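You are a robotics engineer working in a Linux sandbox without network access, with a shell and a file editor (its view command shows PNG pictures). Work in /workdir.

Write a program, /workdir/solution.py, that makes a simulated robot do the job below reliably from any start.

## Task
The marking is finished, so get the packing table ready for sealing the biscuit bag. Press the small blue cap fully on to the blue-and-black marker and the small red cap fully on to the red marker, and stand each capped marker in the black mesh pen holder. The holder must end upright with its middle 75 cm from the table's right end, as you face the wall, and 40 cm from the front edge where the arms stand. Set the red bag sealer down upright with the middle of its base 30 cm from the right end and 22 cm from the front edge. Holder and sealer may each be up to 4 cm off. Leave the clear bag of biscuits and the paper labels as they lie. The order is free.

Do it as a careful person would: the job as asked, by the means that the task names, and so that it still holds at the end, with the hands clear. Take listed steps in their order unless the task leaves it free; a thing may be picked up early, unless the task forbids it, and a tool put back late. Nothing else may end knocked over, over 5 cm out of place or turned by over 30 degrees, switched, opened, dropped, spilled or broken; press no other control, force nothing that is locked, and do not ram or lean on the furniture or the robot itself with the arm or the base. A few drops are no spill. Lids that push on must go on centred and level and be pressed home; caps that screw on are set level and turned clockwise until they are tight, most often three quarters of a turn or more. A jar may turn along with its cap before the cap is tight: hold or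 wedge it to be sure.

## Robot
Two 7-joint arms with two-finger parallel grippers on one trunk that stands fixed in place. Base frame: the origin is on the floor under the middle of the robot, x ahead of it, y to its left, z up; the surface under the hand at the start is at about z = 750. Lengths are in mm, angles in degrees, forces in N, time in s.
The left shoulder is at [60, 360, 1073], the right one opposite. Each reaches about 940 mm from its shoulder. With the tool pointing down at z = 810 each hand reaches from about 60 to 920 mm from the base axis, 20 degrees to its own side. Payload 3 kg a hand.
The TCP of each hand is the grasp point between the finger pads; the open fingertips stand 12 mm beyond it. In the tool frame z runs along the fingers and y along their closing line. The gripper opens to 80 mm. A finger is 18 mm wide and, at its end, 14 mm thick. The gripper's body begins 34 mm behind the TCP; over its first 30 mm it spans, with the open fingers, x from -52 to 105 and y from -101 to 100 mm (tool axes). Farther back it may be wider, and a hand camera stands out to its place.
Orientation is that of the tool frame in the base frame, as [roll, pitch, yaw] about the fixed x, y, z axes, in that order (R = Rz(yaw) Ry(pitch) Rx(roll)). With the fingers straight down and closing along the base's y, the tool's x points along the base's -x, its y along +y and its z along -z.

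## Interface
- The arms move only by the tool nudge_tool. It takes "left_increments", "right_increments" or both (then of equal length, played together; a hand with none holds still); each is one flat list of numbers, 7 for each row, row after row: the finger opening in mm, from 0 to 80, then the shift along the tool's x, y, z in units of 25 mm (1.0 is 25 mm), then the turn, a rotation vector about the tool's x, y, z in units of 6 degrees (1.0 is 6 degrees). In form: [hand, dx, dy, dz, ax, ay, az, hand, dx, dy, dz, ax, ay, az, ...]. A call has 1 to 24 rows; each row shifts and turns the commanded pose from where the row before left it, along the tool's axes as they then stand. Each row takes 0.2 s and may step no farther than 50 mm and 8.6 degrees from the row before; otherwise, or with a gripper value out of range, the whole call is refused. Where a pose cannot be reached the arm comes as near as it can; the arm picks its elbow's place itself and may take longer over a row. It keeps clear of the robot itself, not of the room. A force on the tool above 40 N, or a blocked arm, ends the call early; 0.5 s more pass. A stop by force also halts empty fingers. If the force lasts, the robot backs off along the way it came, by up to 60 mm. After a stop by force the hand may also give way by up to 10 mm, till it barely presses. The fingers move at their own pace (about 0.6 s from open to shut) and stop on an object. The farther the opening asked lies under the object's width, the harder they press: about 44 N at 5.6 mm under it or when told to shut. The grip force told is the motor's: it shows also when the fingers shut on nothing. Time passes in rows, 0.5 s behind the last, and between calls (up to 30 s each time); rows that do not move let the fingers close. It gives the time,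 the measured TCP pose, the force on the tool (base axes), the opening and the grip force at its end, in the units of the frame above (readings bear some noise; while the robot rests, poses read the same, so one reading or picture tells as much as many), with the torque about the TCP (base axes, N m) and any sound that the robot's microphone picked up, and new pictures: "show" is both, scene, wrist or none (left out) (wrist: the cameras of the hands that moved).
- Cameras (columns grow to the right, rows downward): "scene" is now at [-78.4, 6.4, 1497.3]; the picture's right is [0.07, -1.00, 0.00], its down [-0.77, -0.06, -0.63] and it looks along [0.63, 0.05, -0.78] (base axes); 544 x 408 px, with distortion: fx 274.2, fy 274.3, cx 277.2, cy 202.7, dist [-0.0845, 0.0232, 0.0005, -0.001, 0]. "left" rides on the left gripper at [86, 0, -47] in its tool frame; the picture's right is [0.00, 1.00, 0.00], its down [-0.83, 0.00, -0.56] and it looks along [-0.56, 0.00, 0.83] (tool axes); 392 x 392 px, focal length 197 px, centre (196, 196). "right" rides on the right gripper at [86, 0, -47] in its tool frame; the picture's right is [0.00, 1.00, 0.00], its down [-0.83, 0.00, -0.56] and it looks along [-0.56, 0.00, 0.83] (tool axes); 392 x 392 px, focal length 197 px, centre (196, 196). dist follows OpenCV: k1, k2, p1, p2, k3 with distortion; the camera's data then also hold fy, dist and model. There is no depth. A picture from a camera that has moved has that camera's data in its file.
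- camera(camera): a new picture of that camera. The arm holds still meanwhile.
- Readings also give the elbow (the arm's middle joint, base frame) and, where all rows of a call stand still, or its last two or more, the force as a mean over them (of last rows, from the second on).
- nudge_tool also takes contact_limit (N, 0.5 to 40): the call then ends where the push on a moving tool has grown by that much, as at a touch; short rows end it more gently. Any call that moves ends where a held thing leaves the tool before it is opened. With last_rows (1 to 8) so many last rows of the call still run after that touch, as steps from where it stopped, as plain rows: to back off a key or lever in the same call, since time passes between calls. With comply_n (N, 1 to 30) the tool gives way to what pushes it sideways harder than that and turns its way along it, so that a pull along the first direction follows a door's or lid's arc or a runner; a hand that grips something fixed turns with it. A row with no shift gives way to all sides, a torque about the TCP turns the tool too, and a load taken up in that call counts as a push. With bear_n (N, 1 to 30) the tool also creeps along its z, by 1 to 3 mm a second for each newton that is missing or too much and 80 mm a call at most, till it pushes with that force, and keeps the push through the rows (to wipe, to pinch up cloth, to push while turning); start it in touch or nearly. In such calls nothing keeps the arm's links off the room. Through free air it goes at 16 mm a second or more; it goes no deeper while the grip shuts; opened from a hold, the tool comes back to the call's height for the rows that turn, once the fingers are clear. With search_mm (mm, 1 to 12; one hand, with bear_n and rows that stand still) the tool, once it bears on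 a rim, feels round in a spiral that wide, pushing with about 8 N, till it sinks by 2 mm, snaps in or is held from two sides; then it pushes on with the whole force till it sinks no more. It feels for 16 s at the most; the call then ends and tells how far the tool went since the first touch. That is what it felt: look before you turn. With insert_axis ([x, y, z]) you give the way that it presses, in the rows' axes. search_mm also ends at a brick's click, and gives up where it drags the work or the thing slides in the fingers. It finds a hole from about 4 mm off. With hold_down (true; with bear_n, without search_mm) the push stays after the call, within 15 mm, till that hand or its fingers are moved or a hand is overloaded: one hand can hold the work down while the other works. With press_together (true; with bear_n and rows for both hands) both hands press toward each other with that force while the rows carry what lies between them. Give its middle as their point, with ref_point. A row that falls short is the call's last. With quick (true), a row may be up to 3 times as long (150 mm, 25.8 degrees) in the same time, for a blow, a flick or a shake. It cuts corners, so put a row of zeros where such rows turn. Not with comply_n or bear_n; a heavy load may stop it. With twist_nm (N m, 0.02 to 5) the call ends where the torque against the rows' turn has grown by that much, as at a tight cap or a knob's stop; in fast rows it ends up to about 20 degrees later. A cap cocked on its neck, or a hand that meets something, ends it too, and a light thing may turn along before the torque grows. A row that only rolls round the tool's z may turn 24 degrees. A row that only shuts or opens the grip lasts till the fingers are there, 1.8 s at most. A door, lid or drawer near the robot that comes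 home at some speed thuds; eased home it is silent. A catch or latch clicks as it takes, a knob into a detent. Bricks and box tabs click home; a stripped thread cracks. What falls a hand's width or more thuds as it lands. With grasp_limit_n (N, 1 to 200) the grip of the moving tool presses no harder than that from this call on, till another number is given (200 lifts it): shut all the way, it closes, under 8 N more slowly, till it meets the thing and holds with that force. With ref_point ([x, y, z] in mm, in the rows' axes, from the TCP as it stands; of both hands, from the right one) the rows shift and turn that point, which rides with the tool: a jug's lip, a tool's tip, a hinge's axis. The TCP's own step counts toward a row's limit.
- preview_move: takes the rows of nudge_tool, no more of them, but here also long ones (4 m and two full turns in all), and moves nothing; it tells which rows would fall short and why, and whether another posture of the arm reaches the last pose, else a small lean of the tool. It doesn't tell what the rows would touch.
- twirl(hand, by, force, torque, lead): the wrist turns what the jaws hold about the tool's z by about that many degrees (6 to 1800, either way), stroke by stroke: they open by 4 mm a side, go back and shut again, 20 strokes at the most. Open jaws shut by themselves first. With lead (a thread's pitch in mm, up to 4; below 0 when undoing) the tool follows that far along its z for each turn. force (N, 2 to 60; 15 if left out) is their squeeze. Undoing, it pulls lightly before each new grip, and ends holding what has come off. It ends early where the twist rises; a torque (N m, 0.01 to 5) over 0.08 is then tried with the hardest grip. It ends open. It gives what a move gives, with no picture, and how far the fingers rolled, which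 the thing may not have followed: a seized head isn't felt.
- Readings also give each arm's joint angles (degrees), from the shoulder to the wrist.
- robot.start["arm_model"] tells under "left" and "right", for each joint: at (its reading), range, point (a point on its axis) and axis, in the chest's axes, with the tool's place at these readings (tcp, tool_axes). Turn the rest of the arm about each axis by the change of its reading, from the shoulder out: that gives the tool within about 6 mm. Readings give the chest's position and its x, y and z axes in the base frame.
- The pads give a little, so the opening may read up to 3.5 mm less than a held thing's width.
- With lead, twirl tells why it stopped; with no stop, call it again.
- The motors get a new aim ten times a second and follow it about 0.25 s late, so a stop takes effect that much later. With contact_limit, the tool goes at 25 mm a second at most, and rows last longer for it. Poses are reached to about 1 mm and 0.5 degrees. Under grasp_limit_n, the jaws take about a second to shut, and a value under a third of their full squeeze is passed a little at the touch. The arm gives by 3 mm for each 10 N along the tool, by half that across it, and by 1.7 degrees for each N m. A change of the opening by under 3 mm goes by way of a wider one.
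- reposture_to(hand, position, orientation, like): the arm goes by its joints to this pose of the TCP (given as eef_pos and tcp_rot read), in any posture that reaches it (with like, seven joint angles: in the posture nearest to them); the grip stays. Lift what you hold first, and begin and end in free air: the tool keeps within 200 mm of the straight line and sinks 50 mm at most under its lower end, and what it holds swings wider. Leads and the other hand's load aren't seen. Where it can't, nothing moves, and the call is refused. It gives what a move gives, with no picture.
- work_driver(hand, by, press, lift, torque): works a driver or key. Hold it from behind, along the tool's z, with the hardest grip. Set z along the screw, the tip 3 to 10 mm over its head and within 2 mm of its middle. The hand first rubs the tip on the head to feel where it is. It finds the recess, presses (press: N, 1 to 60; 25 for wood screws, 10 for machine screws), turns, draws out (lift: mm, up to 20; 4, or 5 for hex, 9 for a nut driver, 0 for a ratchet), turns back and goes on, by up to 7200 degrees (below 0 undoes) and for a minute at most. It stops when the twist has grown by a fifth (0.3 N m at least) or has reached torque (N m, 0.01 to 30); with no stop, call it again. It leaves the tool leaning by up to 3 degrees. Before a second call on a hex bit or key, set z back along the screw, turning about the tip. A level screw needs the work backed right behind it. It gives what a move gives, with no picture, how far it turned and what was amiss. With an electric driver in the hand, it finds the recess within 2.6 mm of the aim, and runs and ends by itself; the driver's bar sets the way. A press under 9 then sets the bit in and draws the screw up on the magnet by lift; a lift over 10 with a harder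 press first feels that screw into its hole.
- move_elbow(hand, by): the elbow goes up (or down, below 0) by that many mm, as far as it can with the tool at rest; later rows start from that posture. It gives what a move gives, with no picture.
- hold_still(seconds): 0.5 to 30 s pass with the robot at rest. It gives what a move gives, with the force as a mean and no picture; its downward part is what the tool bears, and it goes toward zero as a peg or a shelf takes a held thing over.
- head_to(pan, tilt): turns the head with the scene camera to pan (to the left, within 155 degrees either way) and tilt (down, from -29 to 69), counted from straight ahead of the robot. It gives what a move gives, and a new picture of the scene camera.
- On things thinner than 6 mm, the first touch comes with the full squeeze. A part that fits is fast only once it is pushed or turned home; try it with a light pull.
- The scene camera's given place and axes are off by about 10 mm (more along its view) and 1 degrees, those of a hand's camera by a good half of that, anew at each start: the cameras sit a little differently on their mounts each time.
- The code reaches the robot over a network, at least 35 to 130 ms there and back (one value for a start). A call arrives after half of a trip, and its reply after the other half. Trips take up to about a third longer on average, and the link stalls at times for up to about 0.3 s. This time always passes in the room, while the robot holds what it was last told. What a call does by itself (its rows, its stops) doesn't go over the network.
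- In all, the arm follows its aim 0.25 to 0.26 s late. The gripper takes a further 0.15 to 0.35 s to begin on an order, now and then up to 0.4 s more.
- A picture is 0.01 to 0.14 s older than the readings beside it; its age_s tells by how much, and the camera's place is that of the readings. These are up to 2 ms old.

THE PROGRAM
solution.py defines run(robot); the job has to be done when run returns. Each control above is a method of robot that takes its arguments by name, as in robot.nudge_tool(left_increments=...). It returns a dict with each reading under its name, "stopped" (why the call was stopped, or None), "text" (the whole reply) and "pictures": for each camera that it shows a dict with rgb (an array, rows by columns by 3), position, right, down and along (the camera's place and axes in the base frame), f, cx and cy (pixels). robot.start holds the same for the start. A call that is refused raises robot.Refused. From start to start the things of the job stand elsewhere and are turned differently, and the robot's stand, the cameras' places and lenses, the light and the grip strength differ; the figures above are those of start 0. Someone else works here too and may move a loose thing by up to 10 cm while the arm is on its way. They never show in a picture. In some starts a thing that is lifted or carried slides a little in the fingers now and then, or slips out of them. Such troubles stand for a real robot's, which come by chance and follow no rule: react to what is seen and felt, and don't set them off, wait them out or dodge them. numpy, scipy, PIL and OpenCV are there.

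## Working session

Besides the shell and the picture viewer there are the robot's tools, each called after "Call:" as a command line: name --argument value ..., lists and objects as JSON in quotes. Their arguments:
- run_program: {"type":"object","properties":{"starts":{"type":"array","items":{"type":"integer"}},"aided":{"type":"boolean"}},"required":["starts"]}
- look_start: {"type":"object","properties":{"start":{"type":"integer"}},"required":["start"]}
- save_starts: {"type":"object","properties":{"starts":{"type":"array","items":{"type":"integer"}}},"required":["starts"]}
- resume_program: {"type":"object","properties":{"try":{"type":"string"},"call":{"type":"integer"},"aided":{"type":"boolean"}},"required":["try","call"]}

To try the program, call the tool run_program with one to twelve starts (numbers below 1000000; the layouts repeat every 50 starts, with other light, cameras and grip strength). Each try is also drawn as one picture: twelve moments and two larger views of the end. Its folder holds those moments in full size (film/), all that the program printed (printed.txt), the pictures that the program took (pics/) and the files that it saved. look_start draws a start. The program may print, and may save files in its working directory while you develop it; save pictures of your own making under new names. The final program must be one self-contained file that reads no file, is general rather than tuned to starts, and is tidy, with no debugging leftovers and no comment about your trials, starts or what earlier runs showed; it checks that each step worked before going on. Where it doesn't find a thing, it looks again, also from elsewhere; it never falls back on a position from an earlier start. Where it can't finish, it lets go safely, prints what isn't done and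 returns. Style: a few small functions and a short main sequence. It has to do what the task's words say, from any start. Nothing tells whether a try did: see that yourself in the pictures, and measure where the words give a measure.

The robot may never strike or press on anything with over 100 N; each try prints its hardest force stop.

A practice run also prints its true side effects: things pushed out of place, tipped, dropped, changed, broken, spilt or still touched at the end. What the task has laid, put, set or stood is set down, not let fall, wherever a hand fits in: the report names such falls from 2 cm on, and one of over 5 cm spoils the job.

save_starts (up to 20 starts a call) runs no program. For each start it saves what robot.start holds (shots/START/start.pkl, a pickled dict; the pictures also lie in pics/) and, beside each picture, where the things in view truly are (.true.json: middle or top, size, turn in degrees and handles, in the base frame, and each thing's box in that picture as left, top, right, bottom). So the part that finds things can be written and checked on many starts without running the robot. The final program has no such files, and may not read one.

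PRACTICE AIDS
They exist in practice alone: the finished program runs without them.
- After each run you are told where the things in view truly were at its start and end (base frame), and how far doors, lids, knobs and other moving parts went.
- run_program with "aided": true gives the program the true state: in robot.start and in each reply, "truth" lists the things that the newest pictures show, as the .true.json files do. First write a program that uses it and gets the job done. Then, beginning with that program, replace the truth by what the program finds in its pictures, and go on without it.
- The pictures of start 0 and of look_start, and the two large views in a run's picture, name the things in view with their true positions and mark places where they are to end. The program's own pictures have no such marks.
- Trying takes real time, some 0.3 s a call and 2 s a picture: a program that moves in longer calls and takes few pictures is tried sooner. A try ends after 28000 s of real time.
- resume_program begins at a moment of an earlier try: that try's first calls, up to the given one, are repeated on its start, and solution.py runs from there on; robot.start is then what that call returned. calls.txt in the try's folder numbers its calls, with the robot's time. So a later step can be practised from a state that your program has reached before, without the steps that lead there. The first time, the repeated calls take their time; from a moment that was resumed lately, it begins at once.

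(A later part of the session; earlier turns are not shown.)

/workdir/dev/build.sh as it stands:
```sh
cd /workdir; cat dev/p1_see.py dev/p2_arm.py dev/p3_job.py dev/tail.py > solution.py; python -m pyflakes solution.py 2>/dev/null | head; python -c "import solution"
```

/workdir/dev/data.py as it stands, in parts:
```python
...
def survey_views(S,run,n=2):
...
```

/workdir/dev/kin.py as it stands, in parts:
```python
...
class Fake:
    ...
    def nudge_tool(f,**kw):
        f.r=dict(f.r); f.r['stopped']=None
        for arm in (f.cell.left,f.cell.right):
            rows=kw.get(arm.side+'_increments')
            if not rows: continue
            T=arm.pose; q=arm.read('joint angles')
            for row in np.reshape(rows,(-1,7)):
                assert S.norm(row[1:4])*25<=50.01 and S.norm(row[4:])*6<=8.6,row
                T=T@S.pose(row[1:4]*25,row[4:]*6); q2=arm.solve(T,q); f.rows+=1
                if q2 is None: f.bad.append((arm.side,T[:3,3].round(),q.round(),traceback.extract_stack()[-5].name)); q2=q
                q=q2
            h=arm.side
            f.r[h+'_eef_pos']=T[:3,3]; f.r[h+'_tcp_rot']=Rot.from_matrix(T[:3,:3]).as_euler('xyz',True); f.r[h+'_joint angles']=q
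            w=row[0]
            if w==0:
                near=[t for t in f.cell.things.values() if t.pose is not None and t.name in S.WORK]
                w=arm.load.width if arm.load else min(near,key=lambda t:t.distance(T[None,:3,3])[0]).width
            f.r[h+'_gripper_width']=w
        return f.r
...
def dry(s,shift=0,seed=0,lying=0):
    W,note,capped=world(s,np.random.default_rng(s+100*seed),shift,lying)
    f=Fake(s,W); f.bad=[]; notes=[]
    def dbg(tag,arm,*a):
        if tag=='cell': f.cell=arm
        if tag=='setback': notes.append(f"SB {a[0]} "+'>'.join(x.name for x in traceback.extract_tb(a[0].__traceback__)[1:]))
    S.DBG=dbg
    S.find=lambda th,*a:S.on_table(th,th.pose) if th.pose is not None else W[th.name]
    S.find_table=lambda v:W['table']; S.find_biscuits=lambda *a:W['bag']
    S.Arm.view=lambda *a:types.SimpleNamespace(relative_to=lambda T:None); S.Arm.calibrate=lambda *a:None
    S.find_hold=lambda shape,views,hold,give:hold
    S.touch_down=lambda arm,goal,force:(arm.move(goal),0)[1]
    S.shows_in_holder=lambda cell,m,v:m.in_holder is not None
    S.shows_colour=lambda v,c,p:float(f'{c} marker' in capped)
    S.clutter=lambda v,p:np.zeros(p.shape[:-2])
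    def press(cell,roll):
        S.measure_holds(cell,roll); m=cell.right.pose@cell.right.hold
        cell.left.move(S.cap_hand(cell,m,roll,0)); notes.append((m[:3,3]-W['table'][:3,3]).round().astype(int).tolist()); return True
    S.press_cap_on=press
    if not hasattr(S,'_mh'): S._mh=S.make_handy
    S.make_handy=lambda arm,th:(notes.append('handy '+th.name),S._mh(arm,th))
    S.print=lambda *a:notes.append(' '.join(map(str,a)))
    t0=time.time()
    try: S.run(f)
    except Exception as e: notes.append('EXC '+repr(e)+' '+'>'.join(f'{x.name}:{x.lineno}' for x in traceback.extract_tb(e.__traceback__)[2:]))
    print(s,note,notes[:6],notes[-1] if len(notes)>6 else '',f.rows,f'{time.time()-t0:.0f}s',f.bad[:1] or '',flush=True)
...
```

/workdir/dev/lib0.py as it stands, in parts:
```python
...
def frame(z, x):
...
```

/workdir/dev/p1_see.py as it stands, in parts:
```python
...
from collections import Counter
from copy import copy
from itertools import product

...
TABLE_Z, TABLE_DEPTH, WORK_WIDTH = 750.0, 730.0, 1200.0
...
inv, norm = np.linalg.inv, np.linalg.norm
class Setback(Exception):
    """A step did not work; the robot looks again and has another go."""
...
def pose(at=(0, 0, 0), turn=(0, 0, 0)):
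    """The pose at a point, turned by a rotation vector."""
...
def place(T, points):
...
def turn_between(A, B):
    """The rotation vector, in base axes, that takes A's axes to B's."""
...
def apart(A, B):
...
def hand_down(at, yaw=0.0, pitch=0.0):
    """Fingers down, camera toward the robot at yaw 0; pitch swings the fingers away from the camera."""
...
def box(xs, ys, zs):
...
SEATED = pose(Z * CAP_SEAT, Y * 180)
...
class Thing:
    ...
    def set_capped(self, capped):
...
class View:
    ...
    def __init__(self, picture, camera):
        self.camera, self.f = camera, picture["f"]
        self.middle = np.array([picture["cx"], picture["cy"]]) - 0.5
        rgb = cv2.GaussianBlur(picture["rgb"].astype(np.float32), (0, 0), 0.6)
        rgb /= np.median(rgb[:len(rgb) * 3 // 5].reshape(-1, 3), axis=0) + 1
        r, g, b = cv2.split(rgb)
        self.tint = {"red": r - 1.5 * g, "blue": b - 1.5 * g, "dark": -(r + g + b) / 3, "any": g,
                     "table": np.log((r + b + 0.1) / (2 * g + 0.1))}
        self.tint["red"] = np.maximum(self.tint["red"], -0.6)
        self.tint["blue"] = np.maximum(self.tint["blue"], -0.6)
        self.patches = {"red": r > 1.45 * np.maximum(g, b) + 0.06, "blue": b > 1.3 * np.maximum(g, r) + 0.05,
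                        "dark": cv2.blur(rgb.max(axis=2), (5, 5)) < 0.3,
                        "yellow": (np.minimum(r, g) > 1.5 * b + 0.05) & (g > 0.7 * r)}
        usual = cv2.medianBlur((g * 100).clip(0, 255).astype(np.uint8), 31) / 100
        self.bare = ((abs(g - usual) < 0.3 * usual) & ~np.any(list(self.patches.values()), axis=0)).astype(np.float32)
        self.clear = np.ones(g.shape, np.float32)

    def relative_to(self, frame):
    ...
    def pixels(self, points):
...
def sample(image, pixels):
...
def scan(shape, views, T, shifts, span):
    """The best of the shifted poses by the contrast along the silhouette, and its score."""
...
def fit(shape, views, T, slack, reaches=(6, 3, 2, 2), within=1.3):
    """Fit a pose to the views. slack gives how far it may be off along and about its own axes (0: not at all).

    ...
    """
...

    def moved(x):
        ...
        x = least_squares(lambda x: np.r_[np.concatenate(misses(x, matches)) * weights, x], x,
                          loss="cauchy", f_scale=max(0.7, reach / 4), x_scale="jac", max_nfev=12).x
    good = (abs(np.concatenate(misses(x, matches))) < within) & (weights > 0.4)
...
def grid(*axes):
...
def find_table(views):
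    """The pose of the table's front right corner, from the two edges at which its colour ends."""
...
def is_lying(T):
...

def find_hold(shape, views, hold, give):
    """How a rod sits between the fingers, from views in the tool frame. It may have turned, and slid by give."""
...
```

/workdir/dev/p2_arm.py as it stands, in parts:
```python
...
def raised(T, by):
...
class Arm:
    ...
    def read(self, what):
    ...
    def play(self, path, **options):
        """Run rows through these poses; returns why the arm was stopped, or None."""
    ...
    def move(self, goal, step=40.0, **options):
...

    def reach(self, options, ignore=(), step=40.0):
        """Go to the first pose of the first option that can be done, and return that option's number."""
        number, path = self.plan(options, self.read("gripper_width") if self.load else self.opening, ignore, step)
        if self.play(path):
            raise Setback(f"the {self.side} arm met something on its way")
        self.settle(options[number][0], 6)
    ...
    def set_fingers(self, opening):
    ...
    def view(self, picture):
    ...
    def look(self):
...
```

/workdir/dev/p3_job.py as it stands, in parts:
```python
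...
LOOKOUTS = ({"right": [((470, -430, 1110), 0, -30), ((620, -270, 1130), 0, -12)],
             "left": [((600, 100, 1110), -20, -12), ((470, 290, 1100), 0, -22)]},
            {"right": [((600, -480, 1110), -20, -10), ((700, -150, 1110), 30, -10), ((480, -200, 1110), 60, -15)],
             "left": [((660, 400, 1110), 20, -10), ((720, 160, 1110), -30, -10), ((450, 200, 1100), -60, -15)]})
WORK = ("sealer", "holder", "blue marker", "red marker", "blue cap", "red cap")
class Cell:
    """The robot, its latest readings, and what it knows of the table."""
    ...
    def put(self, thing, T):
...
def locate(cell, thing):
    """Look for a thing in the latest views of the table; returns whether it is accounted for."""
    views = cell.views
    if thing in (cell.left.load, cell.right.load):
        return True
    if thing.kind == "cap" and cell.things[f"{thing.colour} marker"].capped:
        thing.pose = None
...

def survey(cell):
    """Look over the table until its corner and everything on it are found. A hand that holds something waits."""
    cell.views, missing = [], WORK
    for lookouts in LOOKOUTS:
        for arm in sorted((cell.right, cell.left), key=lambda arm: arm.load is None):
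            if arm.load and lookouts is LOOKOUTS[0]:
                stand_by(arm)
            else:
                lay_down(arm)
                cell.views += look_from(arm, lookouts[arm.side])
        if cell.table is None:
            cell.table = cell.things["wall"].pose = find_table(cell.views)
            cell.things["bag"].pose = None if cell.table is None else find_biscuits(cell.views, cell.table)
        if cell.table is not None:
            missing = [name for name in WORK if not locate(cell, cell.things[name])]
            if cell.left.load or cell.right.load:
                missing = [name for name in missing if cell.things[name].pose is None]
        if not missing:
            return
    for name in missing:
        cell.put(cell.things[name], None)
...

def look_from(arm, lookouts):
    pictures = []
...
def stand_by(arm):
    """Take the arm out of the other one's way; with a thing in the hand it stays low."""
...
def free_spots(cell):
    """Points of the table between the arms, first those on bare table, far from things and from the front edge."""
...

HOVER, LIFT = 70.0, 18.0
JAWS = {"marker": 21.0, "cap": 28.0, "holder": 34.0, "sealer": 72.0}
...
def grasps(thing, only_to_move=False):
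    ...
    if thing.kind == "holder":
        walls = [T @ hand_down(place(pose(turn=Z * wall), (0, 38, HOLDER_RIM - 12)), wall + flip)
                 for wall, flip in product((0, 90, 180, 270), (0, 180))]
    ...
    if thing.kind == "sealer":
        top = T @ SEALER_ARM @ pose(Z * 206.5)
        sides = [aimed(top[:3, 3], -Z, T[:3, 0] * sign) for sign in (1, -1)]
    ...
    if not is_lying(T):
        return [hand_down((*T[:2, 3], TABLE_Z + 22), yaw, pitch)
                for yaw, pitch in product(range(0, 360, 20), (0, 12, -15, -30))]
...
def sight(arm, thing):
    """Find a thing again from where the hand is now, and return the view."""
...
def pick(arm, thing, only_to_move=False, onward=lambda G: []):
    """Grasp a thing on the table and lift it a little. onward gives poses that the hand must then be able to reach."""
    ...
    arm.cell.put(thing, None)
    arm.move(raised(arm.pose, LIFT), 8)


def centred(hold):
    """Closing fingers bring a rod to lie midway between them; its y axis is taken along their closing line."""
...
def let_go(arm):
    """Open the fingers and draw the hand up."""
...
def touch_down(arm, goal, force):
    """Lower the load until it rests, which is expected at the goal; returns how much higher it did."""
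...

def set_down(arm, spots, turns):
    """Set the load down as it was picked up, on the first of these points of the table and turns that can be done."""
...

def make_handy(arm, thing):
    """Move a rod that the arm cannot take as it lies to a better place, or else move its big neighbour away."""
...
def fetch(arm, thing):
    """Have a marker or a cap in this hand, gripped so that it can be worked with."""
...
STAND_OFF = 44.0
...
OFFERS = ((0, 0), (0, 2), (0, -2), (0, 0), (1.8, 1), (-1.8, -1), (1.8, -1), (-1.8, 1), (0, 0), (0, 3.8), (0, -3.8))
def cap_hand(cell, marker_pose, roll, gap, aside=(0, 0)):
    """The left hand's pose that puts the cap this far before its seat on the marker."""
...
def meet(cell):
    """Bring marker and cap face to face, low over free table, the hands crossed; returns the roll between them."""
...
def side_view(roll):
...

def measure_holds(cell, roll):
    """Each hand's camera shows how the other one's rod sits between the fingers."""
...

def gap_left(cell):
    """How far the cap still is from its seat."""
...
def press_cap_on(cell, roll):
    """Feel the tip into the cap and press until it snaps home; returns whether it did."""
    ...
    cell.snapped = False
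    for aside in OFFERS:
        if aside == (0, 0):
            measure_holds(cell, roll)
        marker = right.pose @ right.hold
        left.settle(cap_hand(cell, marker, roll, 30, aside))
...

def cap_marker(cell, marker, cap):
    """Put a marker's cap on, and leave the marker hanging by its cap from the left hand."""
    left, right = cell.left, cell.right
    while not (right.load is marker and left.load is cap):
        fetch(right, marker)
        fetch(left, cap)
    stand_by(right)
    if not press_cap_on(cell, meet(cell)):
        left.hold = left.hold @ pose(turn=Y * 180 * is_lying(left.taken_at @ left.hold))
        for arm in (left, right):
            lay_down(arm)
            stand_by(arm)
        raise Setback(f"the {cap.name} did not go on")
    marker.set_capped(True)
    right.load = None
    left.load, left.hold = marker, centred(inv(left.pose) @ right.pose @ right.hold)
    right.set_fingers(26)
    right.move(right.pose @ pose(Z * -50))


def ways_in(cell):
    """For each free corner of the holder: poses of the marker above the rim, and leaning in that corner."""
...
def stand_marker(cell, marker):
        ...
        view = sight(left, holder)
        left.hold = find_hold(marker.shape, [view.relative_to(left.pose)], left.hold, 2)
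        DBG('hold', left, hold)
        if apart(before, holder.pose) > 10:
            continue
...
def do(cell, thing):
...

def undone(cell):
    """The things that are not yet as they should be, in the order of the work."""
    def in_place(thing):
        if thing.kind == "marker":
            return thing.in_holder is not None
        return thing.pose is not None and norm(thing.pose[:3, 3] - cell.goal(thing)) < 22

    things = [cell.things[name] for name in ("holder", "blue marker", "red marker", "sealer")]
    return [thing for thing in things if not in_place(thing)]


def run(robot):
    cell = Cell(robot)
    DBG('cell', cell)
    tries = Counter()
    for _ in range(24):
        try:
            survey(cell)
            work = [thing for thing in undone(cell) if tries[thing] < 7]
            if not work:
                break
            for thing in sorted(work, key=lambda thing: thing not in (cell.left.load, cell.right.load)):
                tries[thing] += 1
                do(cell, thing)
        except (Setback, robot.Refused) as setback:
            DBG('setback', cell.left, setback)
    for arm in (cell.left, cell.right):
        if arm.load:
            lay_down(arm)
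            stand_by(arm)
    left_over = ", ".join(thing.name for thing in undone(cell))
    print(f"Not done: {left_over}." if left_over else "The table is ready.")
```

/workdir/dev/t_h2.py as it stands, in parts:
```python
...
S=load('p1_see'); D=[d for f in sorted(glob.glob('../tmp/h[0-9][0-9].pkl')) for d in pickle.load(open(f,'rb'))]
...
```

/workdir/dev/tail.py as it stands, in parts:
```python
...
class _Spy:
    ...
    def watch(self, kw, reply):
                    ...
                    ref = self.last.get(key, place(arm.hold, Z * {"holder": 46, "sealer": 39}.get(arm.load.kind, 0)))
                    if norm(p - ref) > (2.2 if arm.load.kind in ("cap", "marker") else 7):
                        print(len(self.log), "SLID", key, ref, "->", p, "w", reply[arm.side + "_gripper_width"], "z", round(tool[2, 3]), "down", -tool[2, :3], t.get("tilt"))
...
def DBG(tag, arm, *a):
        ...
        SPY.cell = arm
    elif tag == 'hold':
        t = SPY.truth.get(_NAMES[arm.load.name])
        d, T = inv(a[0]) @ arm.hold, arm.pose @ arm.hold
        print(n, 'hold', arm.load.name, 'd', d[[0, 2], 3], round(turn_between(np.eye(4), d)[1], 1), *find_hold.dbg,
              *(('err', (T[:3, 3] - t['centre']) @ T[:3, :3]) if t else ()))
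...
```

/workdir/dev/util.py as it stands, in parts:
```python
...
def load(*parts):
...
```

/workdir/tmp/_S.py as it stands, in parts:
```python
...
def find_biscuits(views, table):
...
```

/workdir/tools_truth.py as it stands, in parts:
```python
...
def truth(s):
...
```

View /workdir/tmp/f.png

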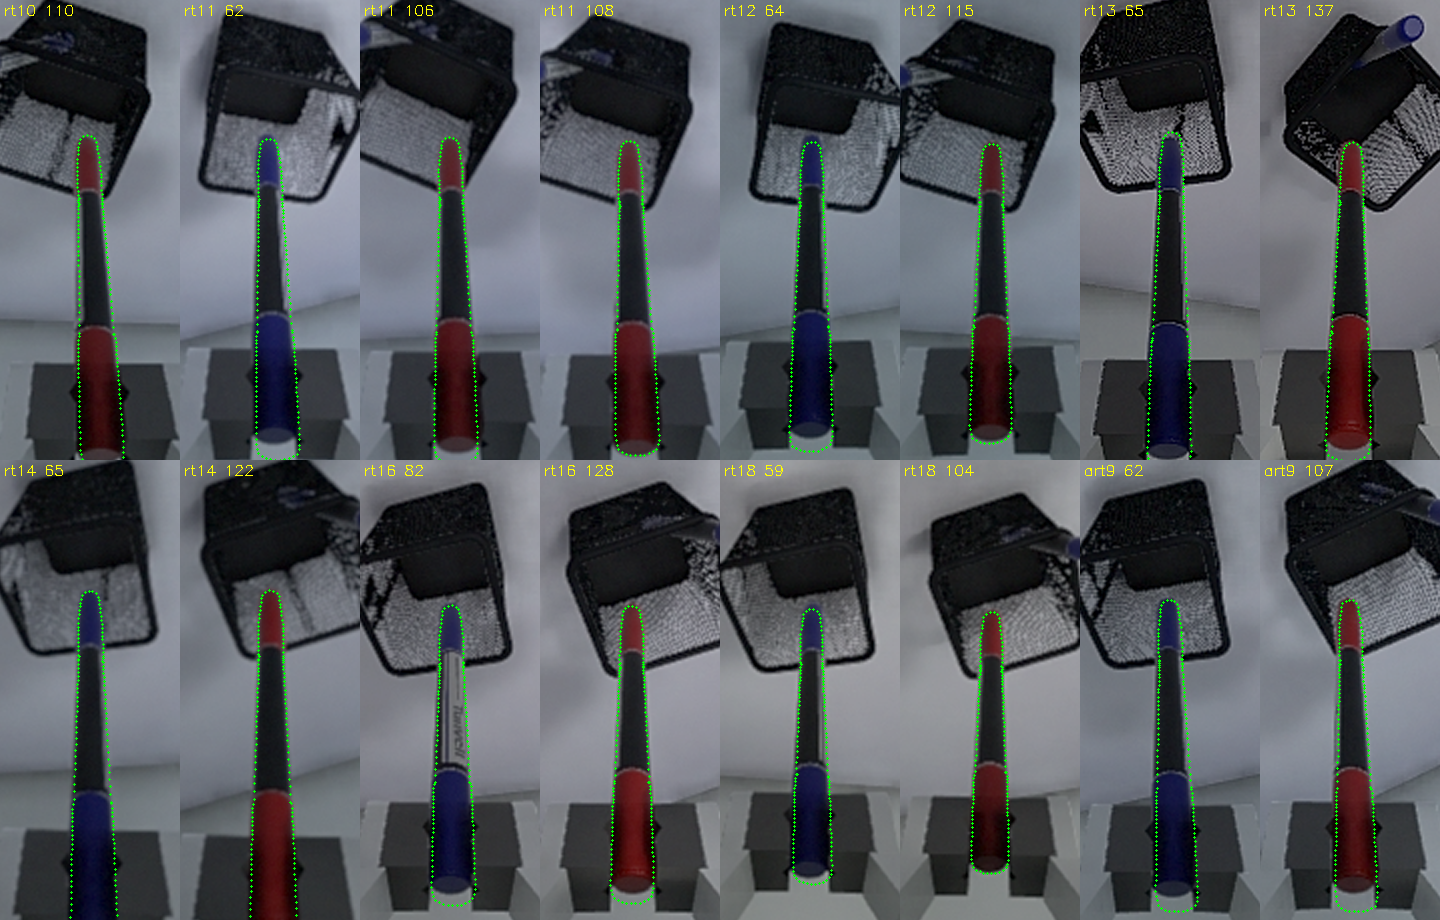

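```bash
cd /workdir/dev; python - <<'EOF'
s=open('p1_see.py').read()
old=s[s.index("def find_hold("):]
new='''def cord_crosses(views, bag):
    """Whether a thin dark line, the sealer's cord, runs right through the heap of biscuits."""
    reach = np.r_[-130:-70:3, 70:130:3]
    lines = np.array([place(bag @ pose(turn=Z * turn), box(reach, (aside,), (3,)))
                      for turn in range(0, 180, 2) for aside in range(-60, 61, 3)])
    cord_crosses.dbg = [round(float(sample(view.thin * view.clear, view.pixels(lines)).mean(axis=1).max()), 2) for view in views]
    return any(sample(view.thin * view.clear, view.pixels(lines)).mean(axis=1).max() > 0.6 for view in views)


def find_hold(shape, views, hold, give, swing):
    """How a rod sits between the fingers, from views in the tool frame.

    It may have slid along the tool's x and z by give, and turned about the closing line by swing.
    """
    shifts = grid((give[0], 2), (0, 1), (give[1], 2))
    starts = [(scan(shape, views, pose(turn=Y * angle) @ hold, shifts, 1.5), angle)
              for angle in range(-swing, swing + 1, 3)]
    (_, best), _ = max(starts, key=lambda s: s[0][0] * (1 - abs(s[1]) / 150 - apart(s[0][1], hold) / 400))
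    fits = []
    for T in (hold, best):
        shift, share, count = fit([(tint, place(T, solid)) for tint, solid in shape], views, np.eye(4),
                                  np.array([give[0], 0, give[1], 0, swing, 0]) / 4, (3, 2, 2))
        fits.append((count * (1.1 if T is hold else 1), share, shift @ T))
    _, share, T = max(fits, key=lambda f: f[0])
    find_hold.dbg = round(share, 2), int(_)
    return T if share > 0.4 else hold
'''
s=s.replace(old,new)
s=s.replace('''loss="cauchy", f_scale''','''bounds=(-2.5, 2.5), loss="cauchy", f_scale''')
s=s.replace('''        self.clear = np.ones(g.shape, np.float32)
''','''        self.thin = cv2.dilate((cv2.medianBlur(r, 5) < 0) .astype(np.float32), None)
        self.clear = np.ones(g.shape, np.float32)
''')
s=s.replace('''        self.thin = cv2.dilate((cv2.medianBlur(r, 5) < 0) .astype(np.float32), None)
''','''        self.thin = cv2.dilate((g < 0.75 * cv2.morphologyEx(g, cv2.MORPH_CLOSE, np.ones((7, 7)))).astype(np.float32), None)
''')
open('p1_see.py','w').write(s)
EOF
cat data.py; cat > x2.py <<'EOF'
from t_h2 import *
P={'marker':((16,6),21),'cap':((0,6),0),'hang':((0,10),15)}
for k in P:
    E=[]
    for d in D:
        if d['kind']==k:
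            t0=time.time(); h=S.find_hold(d['shape'],d['V'],d['hold'],*P[k]); E.append([*(h[:3,3]-d['true']),S.turn_between(d['hold'],h)[1],S.find_hold.dbg[0]])
    E=np.array(E); np.set_printoptions(precision=2); print(k,len(E),'mean',E.mean(0),'sd',E.std(0),'max',abs(E).max(0),round(time.time()-t0,1))
EOF
python x2.py
```

```text
"""calibrated survey views with truth from logs"""
from util import *
def survey_views(S,run,n=2):
    start,log=pickle.load(open(run+'/log.pkl','rb')); s=int(run.split('start')[1])%50
    cell=S.Cell(types.SimpleNamespace(start=start)); views=[]
    for arm in (cell.right,cell.left):
        P=[r['pictures'][arm.side] for nm,k,r in log if nm=='camera' and k['camera']==arm.side][:n]
        arm.calibrate(P)
        for p in P:
            v=arm.view(p); v.pic=p; views.append(v)
    return s,cell,views
marker 25 mean [-2.2  -0.06 -0.12  0.43  0.85] sd [1.02 0.28 0.31 0.31 0.08] max [3.93 0.63 0.87 1.24 0.98] 0.2
cap 25 mean [-0.55  0.1  -0.5   0.    0.75] sd [0.98 0.32 0.63 0.   0.13] max [3.15 0.66 1.93 0.   0.98] 0.1
hang 25 mean [-0.83  0.   -0.82 -0.13  0.87] sd [1.41 0.39 1.36 1.76 0.17] max [6.8  0.89 4.13 6.27 1.  ] 0.2
```

```bash
cd /workdir/dev; cat > x3.py <<'EOF'
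from data import *
S=load('p1_see','p2_arm','p3_job')
for run in sorted(glob.glob(sys.argv[1])):
    s,cell,V=survey_views(S,run); c=np.array(truth(s)['packing table']['top'])-[340,670,0]
    bag=S.find_biscuits(V,S.pose(c)); t0=time.time()
    print(run[-11:],bag[:2,3]-c[:2],S.cord_crosses(V,bag),S.cord_crosses.dbg,round(time.time()-t0,1))
EOF
python x3.py '../runs/01[78]*'
```

```text
/017_start2 [193. 613.] False [0.1, 0.13, 0.04, 0.02] 0.5
/017_start3 [194.6 616.6] False [0.17, 0.1, 0.06, 0.08] 0.4
/017_start5 [193.9 606.3] False [0.3, 0.22, 0.12, 0.08] 0.6
/017_start8 [191.2 615.6] False [0.14, 0.07, 0.05, 0.11] 0.3
018_start10 [190.  612.9] False [0.16, 0.11, 0.07, 0.0] 0.5
018_start11 [193.6 614.4] False [0.29, 0.24, 0.23, 0.21] 0.5
018_start12 [190.  617.8] False [0.15, 0.08, 0.13, 0.06] 0.5
018_start13 [193.1 616.4] False [0.16, 0.14, 0.16, 0.08] 0.5
018_start14 [195.4 616.5] False [0.13, 0.26, 0.04, 0.08] 0.5
018_start16 [195.4 615.5] True [0.5, 1.0, 0.99, 1.0] 0.5
018_start18 [198.2 612.6] False [0.23, 0.15, 0.11, 0.12] 0.5
/018_start9 [195.3 616.7] False [0.2, 0.1, 0.1, 0.03] 0.4
```

```bash
cd /workdir/dev; python - <<'EOF'
s=open('p3_job.py').read()
def rep(a,b):
    global s
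    assert s.count(a)==1,(s.count(a),a)
    s=s.replace(a,b)
def between(a,b,new):
    global s
    i=s.index(a); j=s.index(b,i); s=s[:i]+new+s[j:]
rep('''    if thing in (cell.left.load, cell.right.load):
        return True
''','')
between("def survey(cell):","def look_from(",'''def survey(cell):
    """Look over the table until its corner and everything on it are found."""
    cell.views, missing = [], WORK
    for lookouts in LOOKOUTS:
        for arm in (cell.right, cell.left):
            cell.views += look_from(arm, lookouts[arm.side])
        if cell.table is None:
            cell.table = cell.things["wall"].pose = find_table(cell.views)
        if cell.table is not None:
            cell.things["bag"].pose = find_biscuits(cell.views, cell.table)
            missing = [name for name in WORK if not locate(cell, cell.things[name])]
        if not missing:
            return
    for name in missing:
        cell.put(cell.things[name], None)
    if "sealer" in missing or "holder" in missing:
        raise Setback("not found: " + ", ".join(missing))


''')
rep("HOVER, LIFT = 70.0, 18.0","HOVER, LIFT, CORD_LIFT = 70.0, 22.0, 110.0")
rep("pose(Z * 206.5)","pose(Z * 195)")
rep("HOLDER_RIM - 12)","HOLDER_RIM - 20)")
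rep("TABLE_Z + 22), yaw, pitch)","TABLE_Z + 18.5), yaw, pitch)")
rep('''    arm.move(raised(arm.pose, LIFT), 8)
''','''    arm.move(raised(arm.pose, LIFT), 8)
    if thing.kind == "sealer" and arm.read("force")[2] > -5:
        raise Setback("the sealer did not come off the table")
''')
between("def set_down(","def make_handy(",'''def set_down(arm, spots, turns, lift=LIFT):
    """Set the load down as it was picked up, on the first of these points of the table and turns that can be done."""
    thing = arm.load
    T = arm.taken_at @ arm.hold
    lowest = place(T, np.vstack([solid for _, solid in thing.shape]))[:, 2].min()
    goals = [pose(spot, Z * turn) @ pose((*-T[:2, 3], -lowest if thing.kind in ("cap", "marker") else -TABLE_Z))
             @ arm.taken_at for spot, turn in product(spots, turns)]
    guard = {"contact_limit": 5} if thing.kind == "sealer" else {}
    goal = goals[arm.reach([[raised(G, lift), G] for G in goals], step=25, **guard)]
    touch_down(arm, goal, 6 if thing.kind == "sealer" else 2.5)
    let_go(arm)


def lay_down(arm):
    """Empty the hand: a small thing is laid on a free spot if there is a way, and anything else set down where it is."""
    if arm.load and arm.load.kind in ("cap", "marker"):
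        with suppress(NoWay):
            set_down(arm, free_spots(arm.cell)[:12], (0, 45, -45, 90, -90, 180))
    if arm.load:
        touch_down(arm, raised(arm.pose, arm.taken_at[2, 3] - arm.pose[2, 3]), 6 if arm.load.kind == "sealer" else 2.5)
        let_go(arm)


def carry(cell, thing, spots):
    """Carry the holder or the sealer to the first of these points of the table that can be done."""
    arm, bag = cell.left if thing.kind == "holder" else cell.right, cell.things["bag"].pose
    lay_down(arm)
    stand_by(arm.other)
    pick(arm, thing, onward=lambda G: [raised(G, 45), raised(pose(spots[0] - thing.pose[:3, 3]) @ G, 45)])
    lift = LIFT
    if thing.kind == "sealer" and bag is not None and cord_crosses(cell.views, bag):
        lift = CORD_LIFT
        arm.move(raised(arm.taken_at, lift), 10)
    set_down(arm, spots, (0, 20, -20, 45, -45, 90, -90), lift)
    sight(arm, thing)


''')
between("def measure_holds(","def gap_left(",'''def measure_holds(cell, roll, afresh):
    """Each hand's camera shows how the other one's rod sits between the fingers.

    The cap is taken to have slid only along itself, unless it is to be measured afresh.
    """
    left, right = cell.left, cell.right
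    marker_views = []
    for at in (side_view(roll), (STAND_OFF,)):
        left.move(cap_hand(cell, right.pose @ right.hold, roll, *at))
        own = left.look()
        marker_views.append(own.relative_to(right.pose))
    cap_views = [view.relative_to(left.pose) for view in (own, right.look())]
    before = right.hold, left.hold
    right.hold = find_hold(right.load.shape, marker_views, right.hold, (16, 6), 21)
    DBG('hold', right, before[0])
    left.hold = find_hold(left.load.shape, cap_views, left.hold, (8 * afresh, 8), 9 * afresh)
    DBG('hold', left, before[1])


''')
rep('''    for aside in OFFERS:
        if aside == (0, 0):
            measure_holds(cell, roll)
''','''    for number, aside in enumerate(OFFERS):
        if aside == (0, 0):
            measure_holds(cell, roll, number > 0 or is_lying(left.taken_at @ left.hold))
''')
between("def cap_marker(","def ways_in(",'''def cap_marker(cell, marker, cap):
    """Put a marker's cap on, and leave the marker hanging by its cap from the left hand."""
    left, right = cell.left, cell.right
    for arm, thing in ((right, marker), (left, cap)) * 2:
        fetch(arm, thing)
    if left.load is not cap:
        raise Setback("the hands keep getting in each other's way")
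    stand_by(right)
    if not press_cap_on(cell, meet(cell)):
        left.hold = left.hold @ pose(turn=Y * 180 * is_lying(left.taken_at @ left.hold))
        raise Setback(f"the {cap.name} did not go on")
    marker.set_capped(True)
    right.load = None
    left.load, left.hold = marker, centred(left.hold @ inv(SEATED))
    left.taken_at = hand_down(left.pose[:3, 3], -90, -55)
    right.set_fingers(26)
    right.move(right.pose @ pose(Z * -50))


''')
rep('''        left.hold = find_hold(marker.shape, [view.relative_to(left.pose)], left.hold, 2)
''','''        seen = find_hold(marker.shape, [view.relative_to(left.pose)], left.hold, (0, 10), 24)
        if norm(turn_between(left.hold, seen)) > 8:
            left.hold = seen
''')
rep('''        DBG('hold', left, hold)
''','''            DBG('hold', left, hold)
''')
between("def undone(cell):","XXXX" if False else "def run(robot):",'''def undone(cell):
    """The things that are not yet as they should be, in the order of the work."""
    def in_place(thing):
        if thing.kind == "marker":
            return thing.in_holder is not None
        return thing.pose is not None and norm(thing.pose[:3, 3] - cell.goal(thing)) < 22

    things = [cell.things[name] for name in ("holder", "blue marker", "red marker", "sealer")]
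    return [thing for thing in things if not in_place(thing)]


''')
s=s[:s.index("def run(robot):")]+'''def run(robot):
    cell = Cell(robot)
    DBG('cell', cell)
    tries = Counter()
    for _ in range(30):
        try:
            for arm in (cell.left, cell.right):
                if arm.load:
                    lay_down(arm)
                    stand_by(arm)
            survey(cell)
            work = [thing for thing in undone(cell) if tries[thing] < 6]
            if not work:
                break
            for thing in work:
                tries[thing] += 1
                do(cell, thing)
        except (Setback, robot.Refused) as setback:
            DBG('setback', cell.left, setback)
    left_over = ", ".join(thing.name for thing in undone(cell))
    print(f"Not done: {left_over}." if left_over else "The table is ready.")
'''
open('p3_job.py','w').write(s)
s=open('p2_arm.py').read()
rep("def reach(self, options, ignore=(), step=40.0):","def reach(self, options, ignore=(), step=40.0, **guard):")
rep("        if self.play(path):\n","        if self.play(path, **guard):\n")
open('p2_arm.py','w').write(s)
s=open('p1_see.py').read()
rep("from copy import copy\n","from contextlib import suppress\nfrom copy import copy\n")
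open('p1_see.py','w').write(s)
s=open('kin.py').read()
rep("S.find_hold=lambda shape,views,hold,give:hold","S.find_hold=lambda shape,views,hold,*a:hold; S.cord_crosses=lambda *a:s in (16,38)")
rep("S.measure_holds(cell,roll)","S.measure_holds(cell,roll,False)")
rep("f.r[h+'_gripper_width']=w","f.r[h+'_gripper_width']=w; f.r[h+'_force']=[0,0,-9]")
open('kin.py','w').write(s)
s=open('tail.py').read()
rep('''> (2.2 if arm.load.kind in ("cap", "marker") else 7):''','''> ({"cap": 2.4, "marker": 4.5}.get(arm.load.kind, 9)):''')
rep('''    elif tag == 'hold':
''','''    elif tag == 'press' and a[2]:
        pass
    elif tag == 'hold':
''')
rep('''        print(n, 'hold', arm.load.name''','''        if norm(d[:3, 3]) > 4 or norm(turn_between(np.eye(4), d)) > 3 or (t and norm(((T[:3, 3] - t['centre']) @ T[:3, :3])[:2]) > 1.8):
          print(n, 'hold', arm.load.name''')
open('tail.py','w').write(s)
EOF
export OMP_NUM_THREADS=1 OPENBLAS_NUM_THREADS=1; (timeout 500 python kin.py 0 20 > ../tmp/kin_a.txt 2>&1 &); timeout 500 python kin.py 20 40 > ../tmp/kin_b.txt; sleep 15; cat ../tmp/kin_[ab].txt | grep -c "85\], 'The table is ready.'\]  [0-9]* [0-9]*s $";  cat ../tmp/kin_[ab].txt | grep -v "85\], 'The table is ready.'\]  [0-9]* [0-9]*s $" | cut -c1-300; cd ..; sh dev/build.sh
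```

```text
40
```

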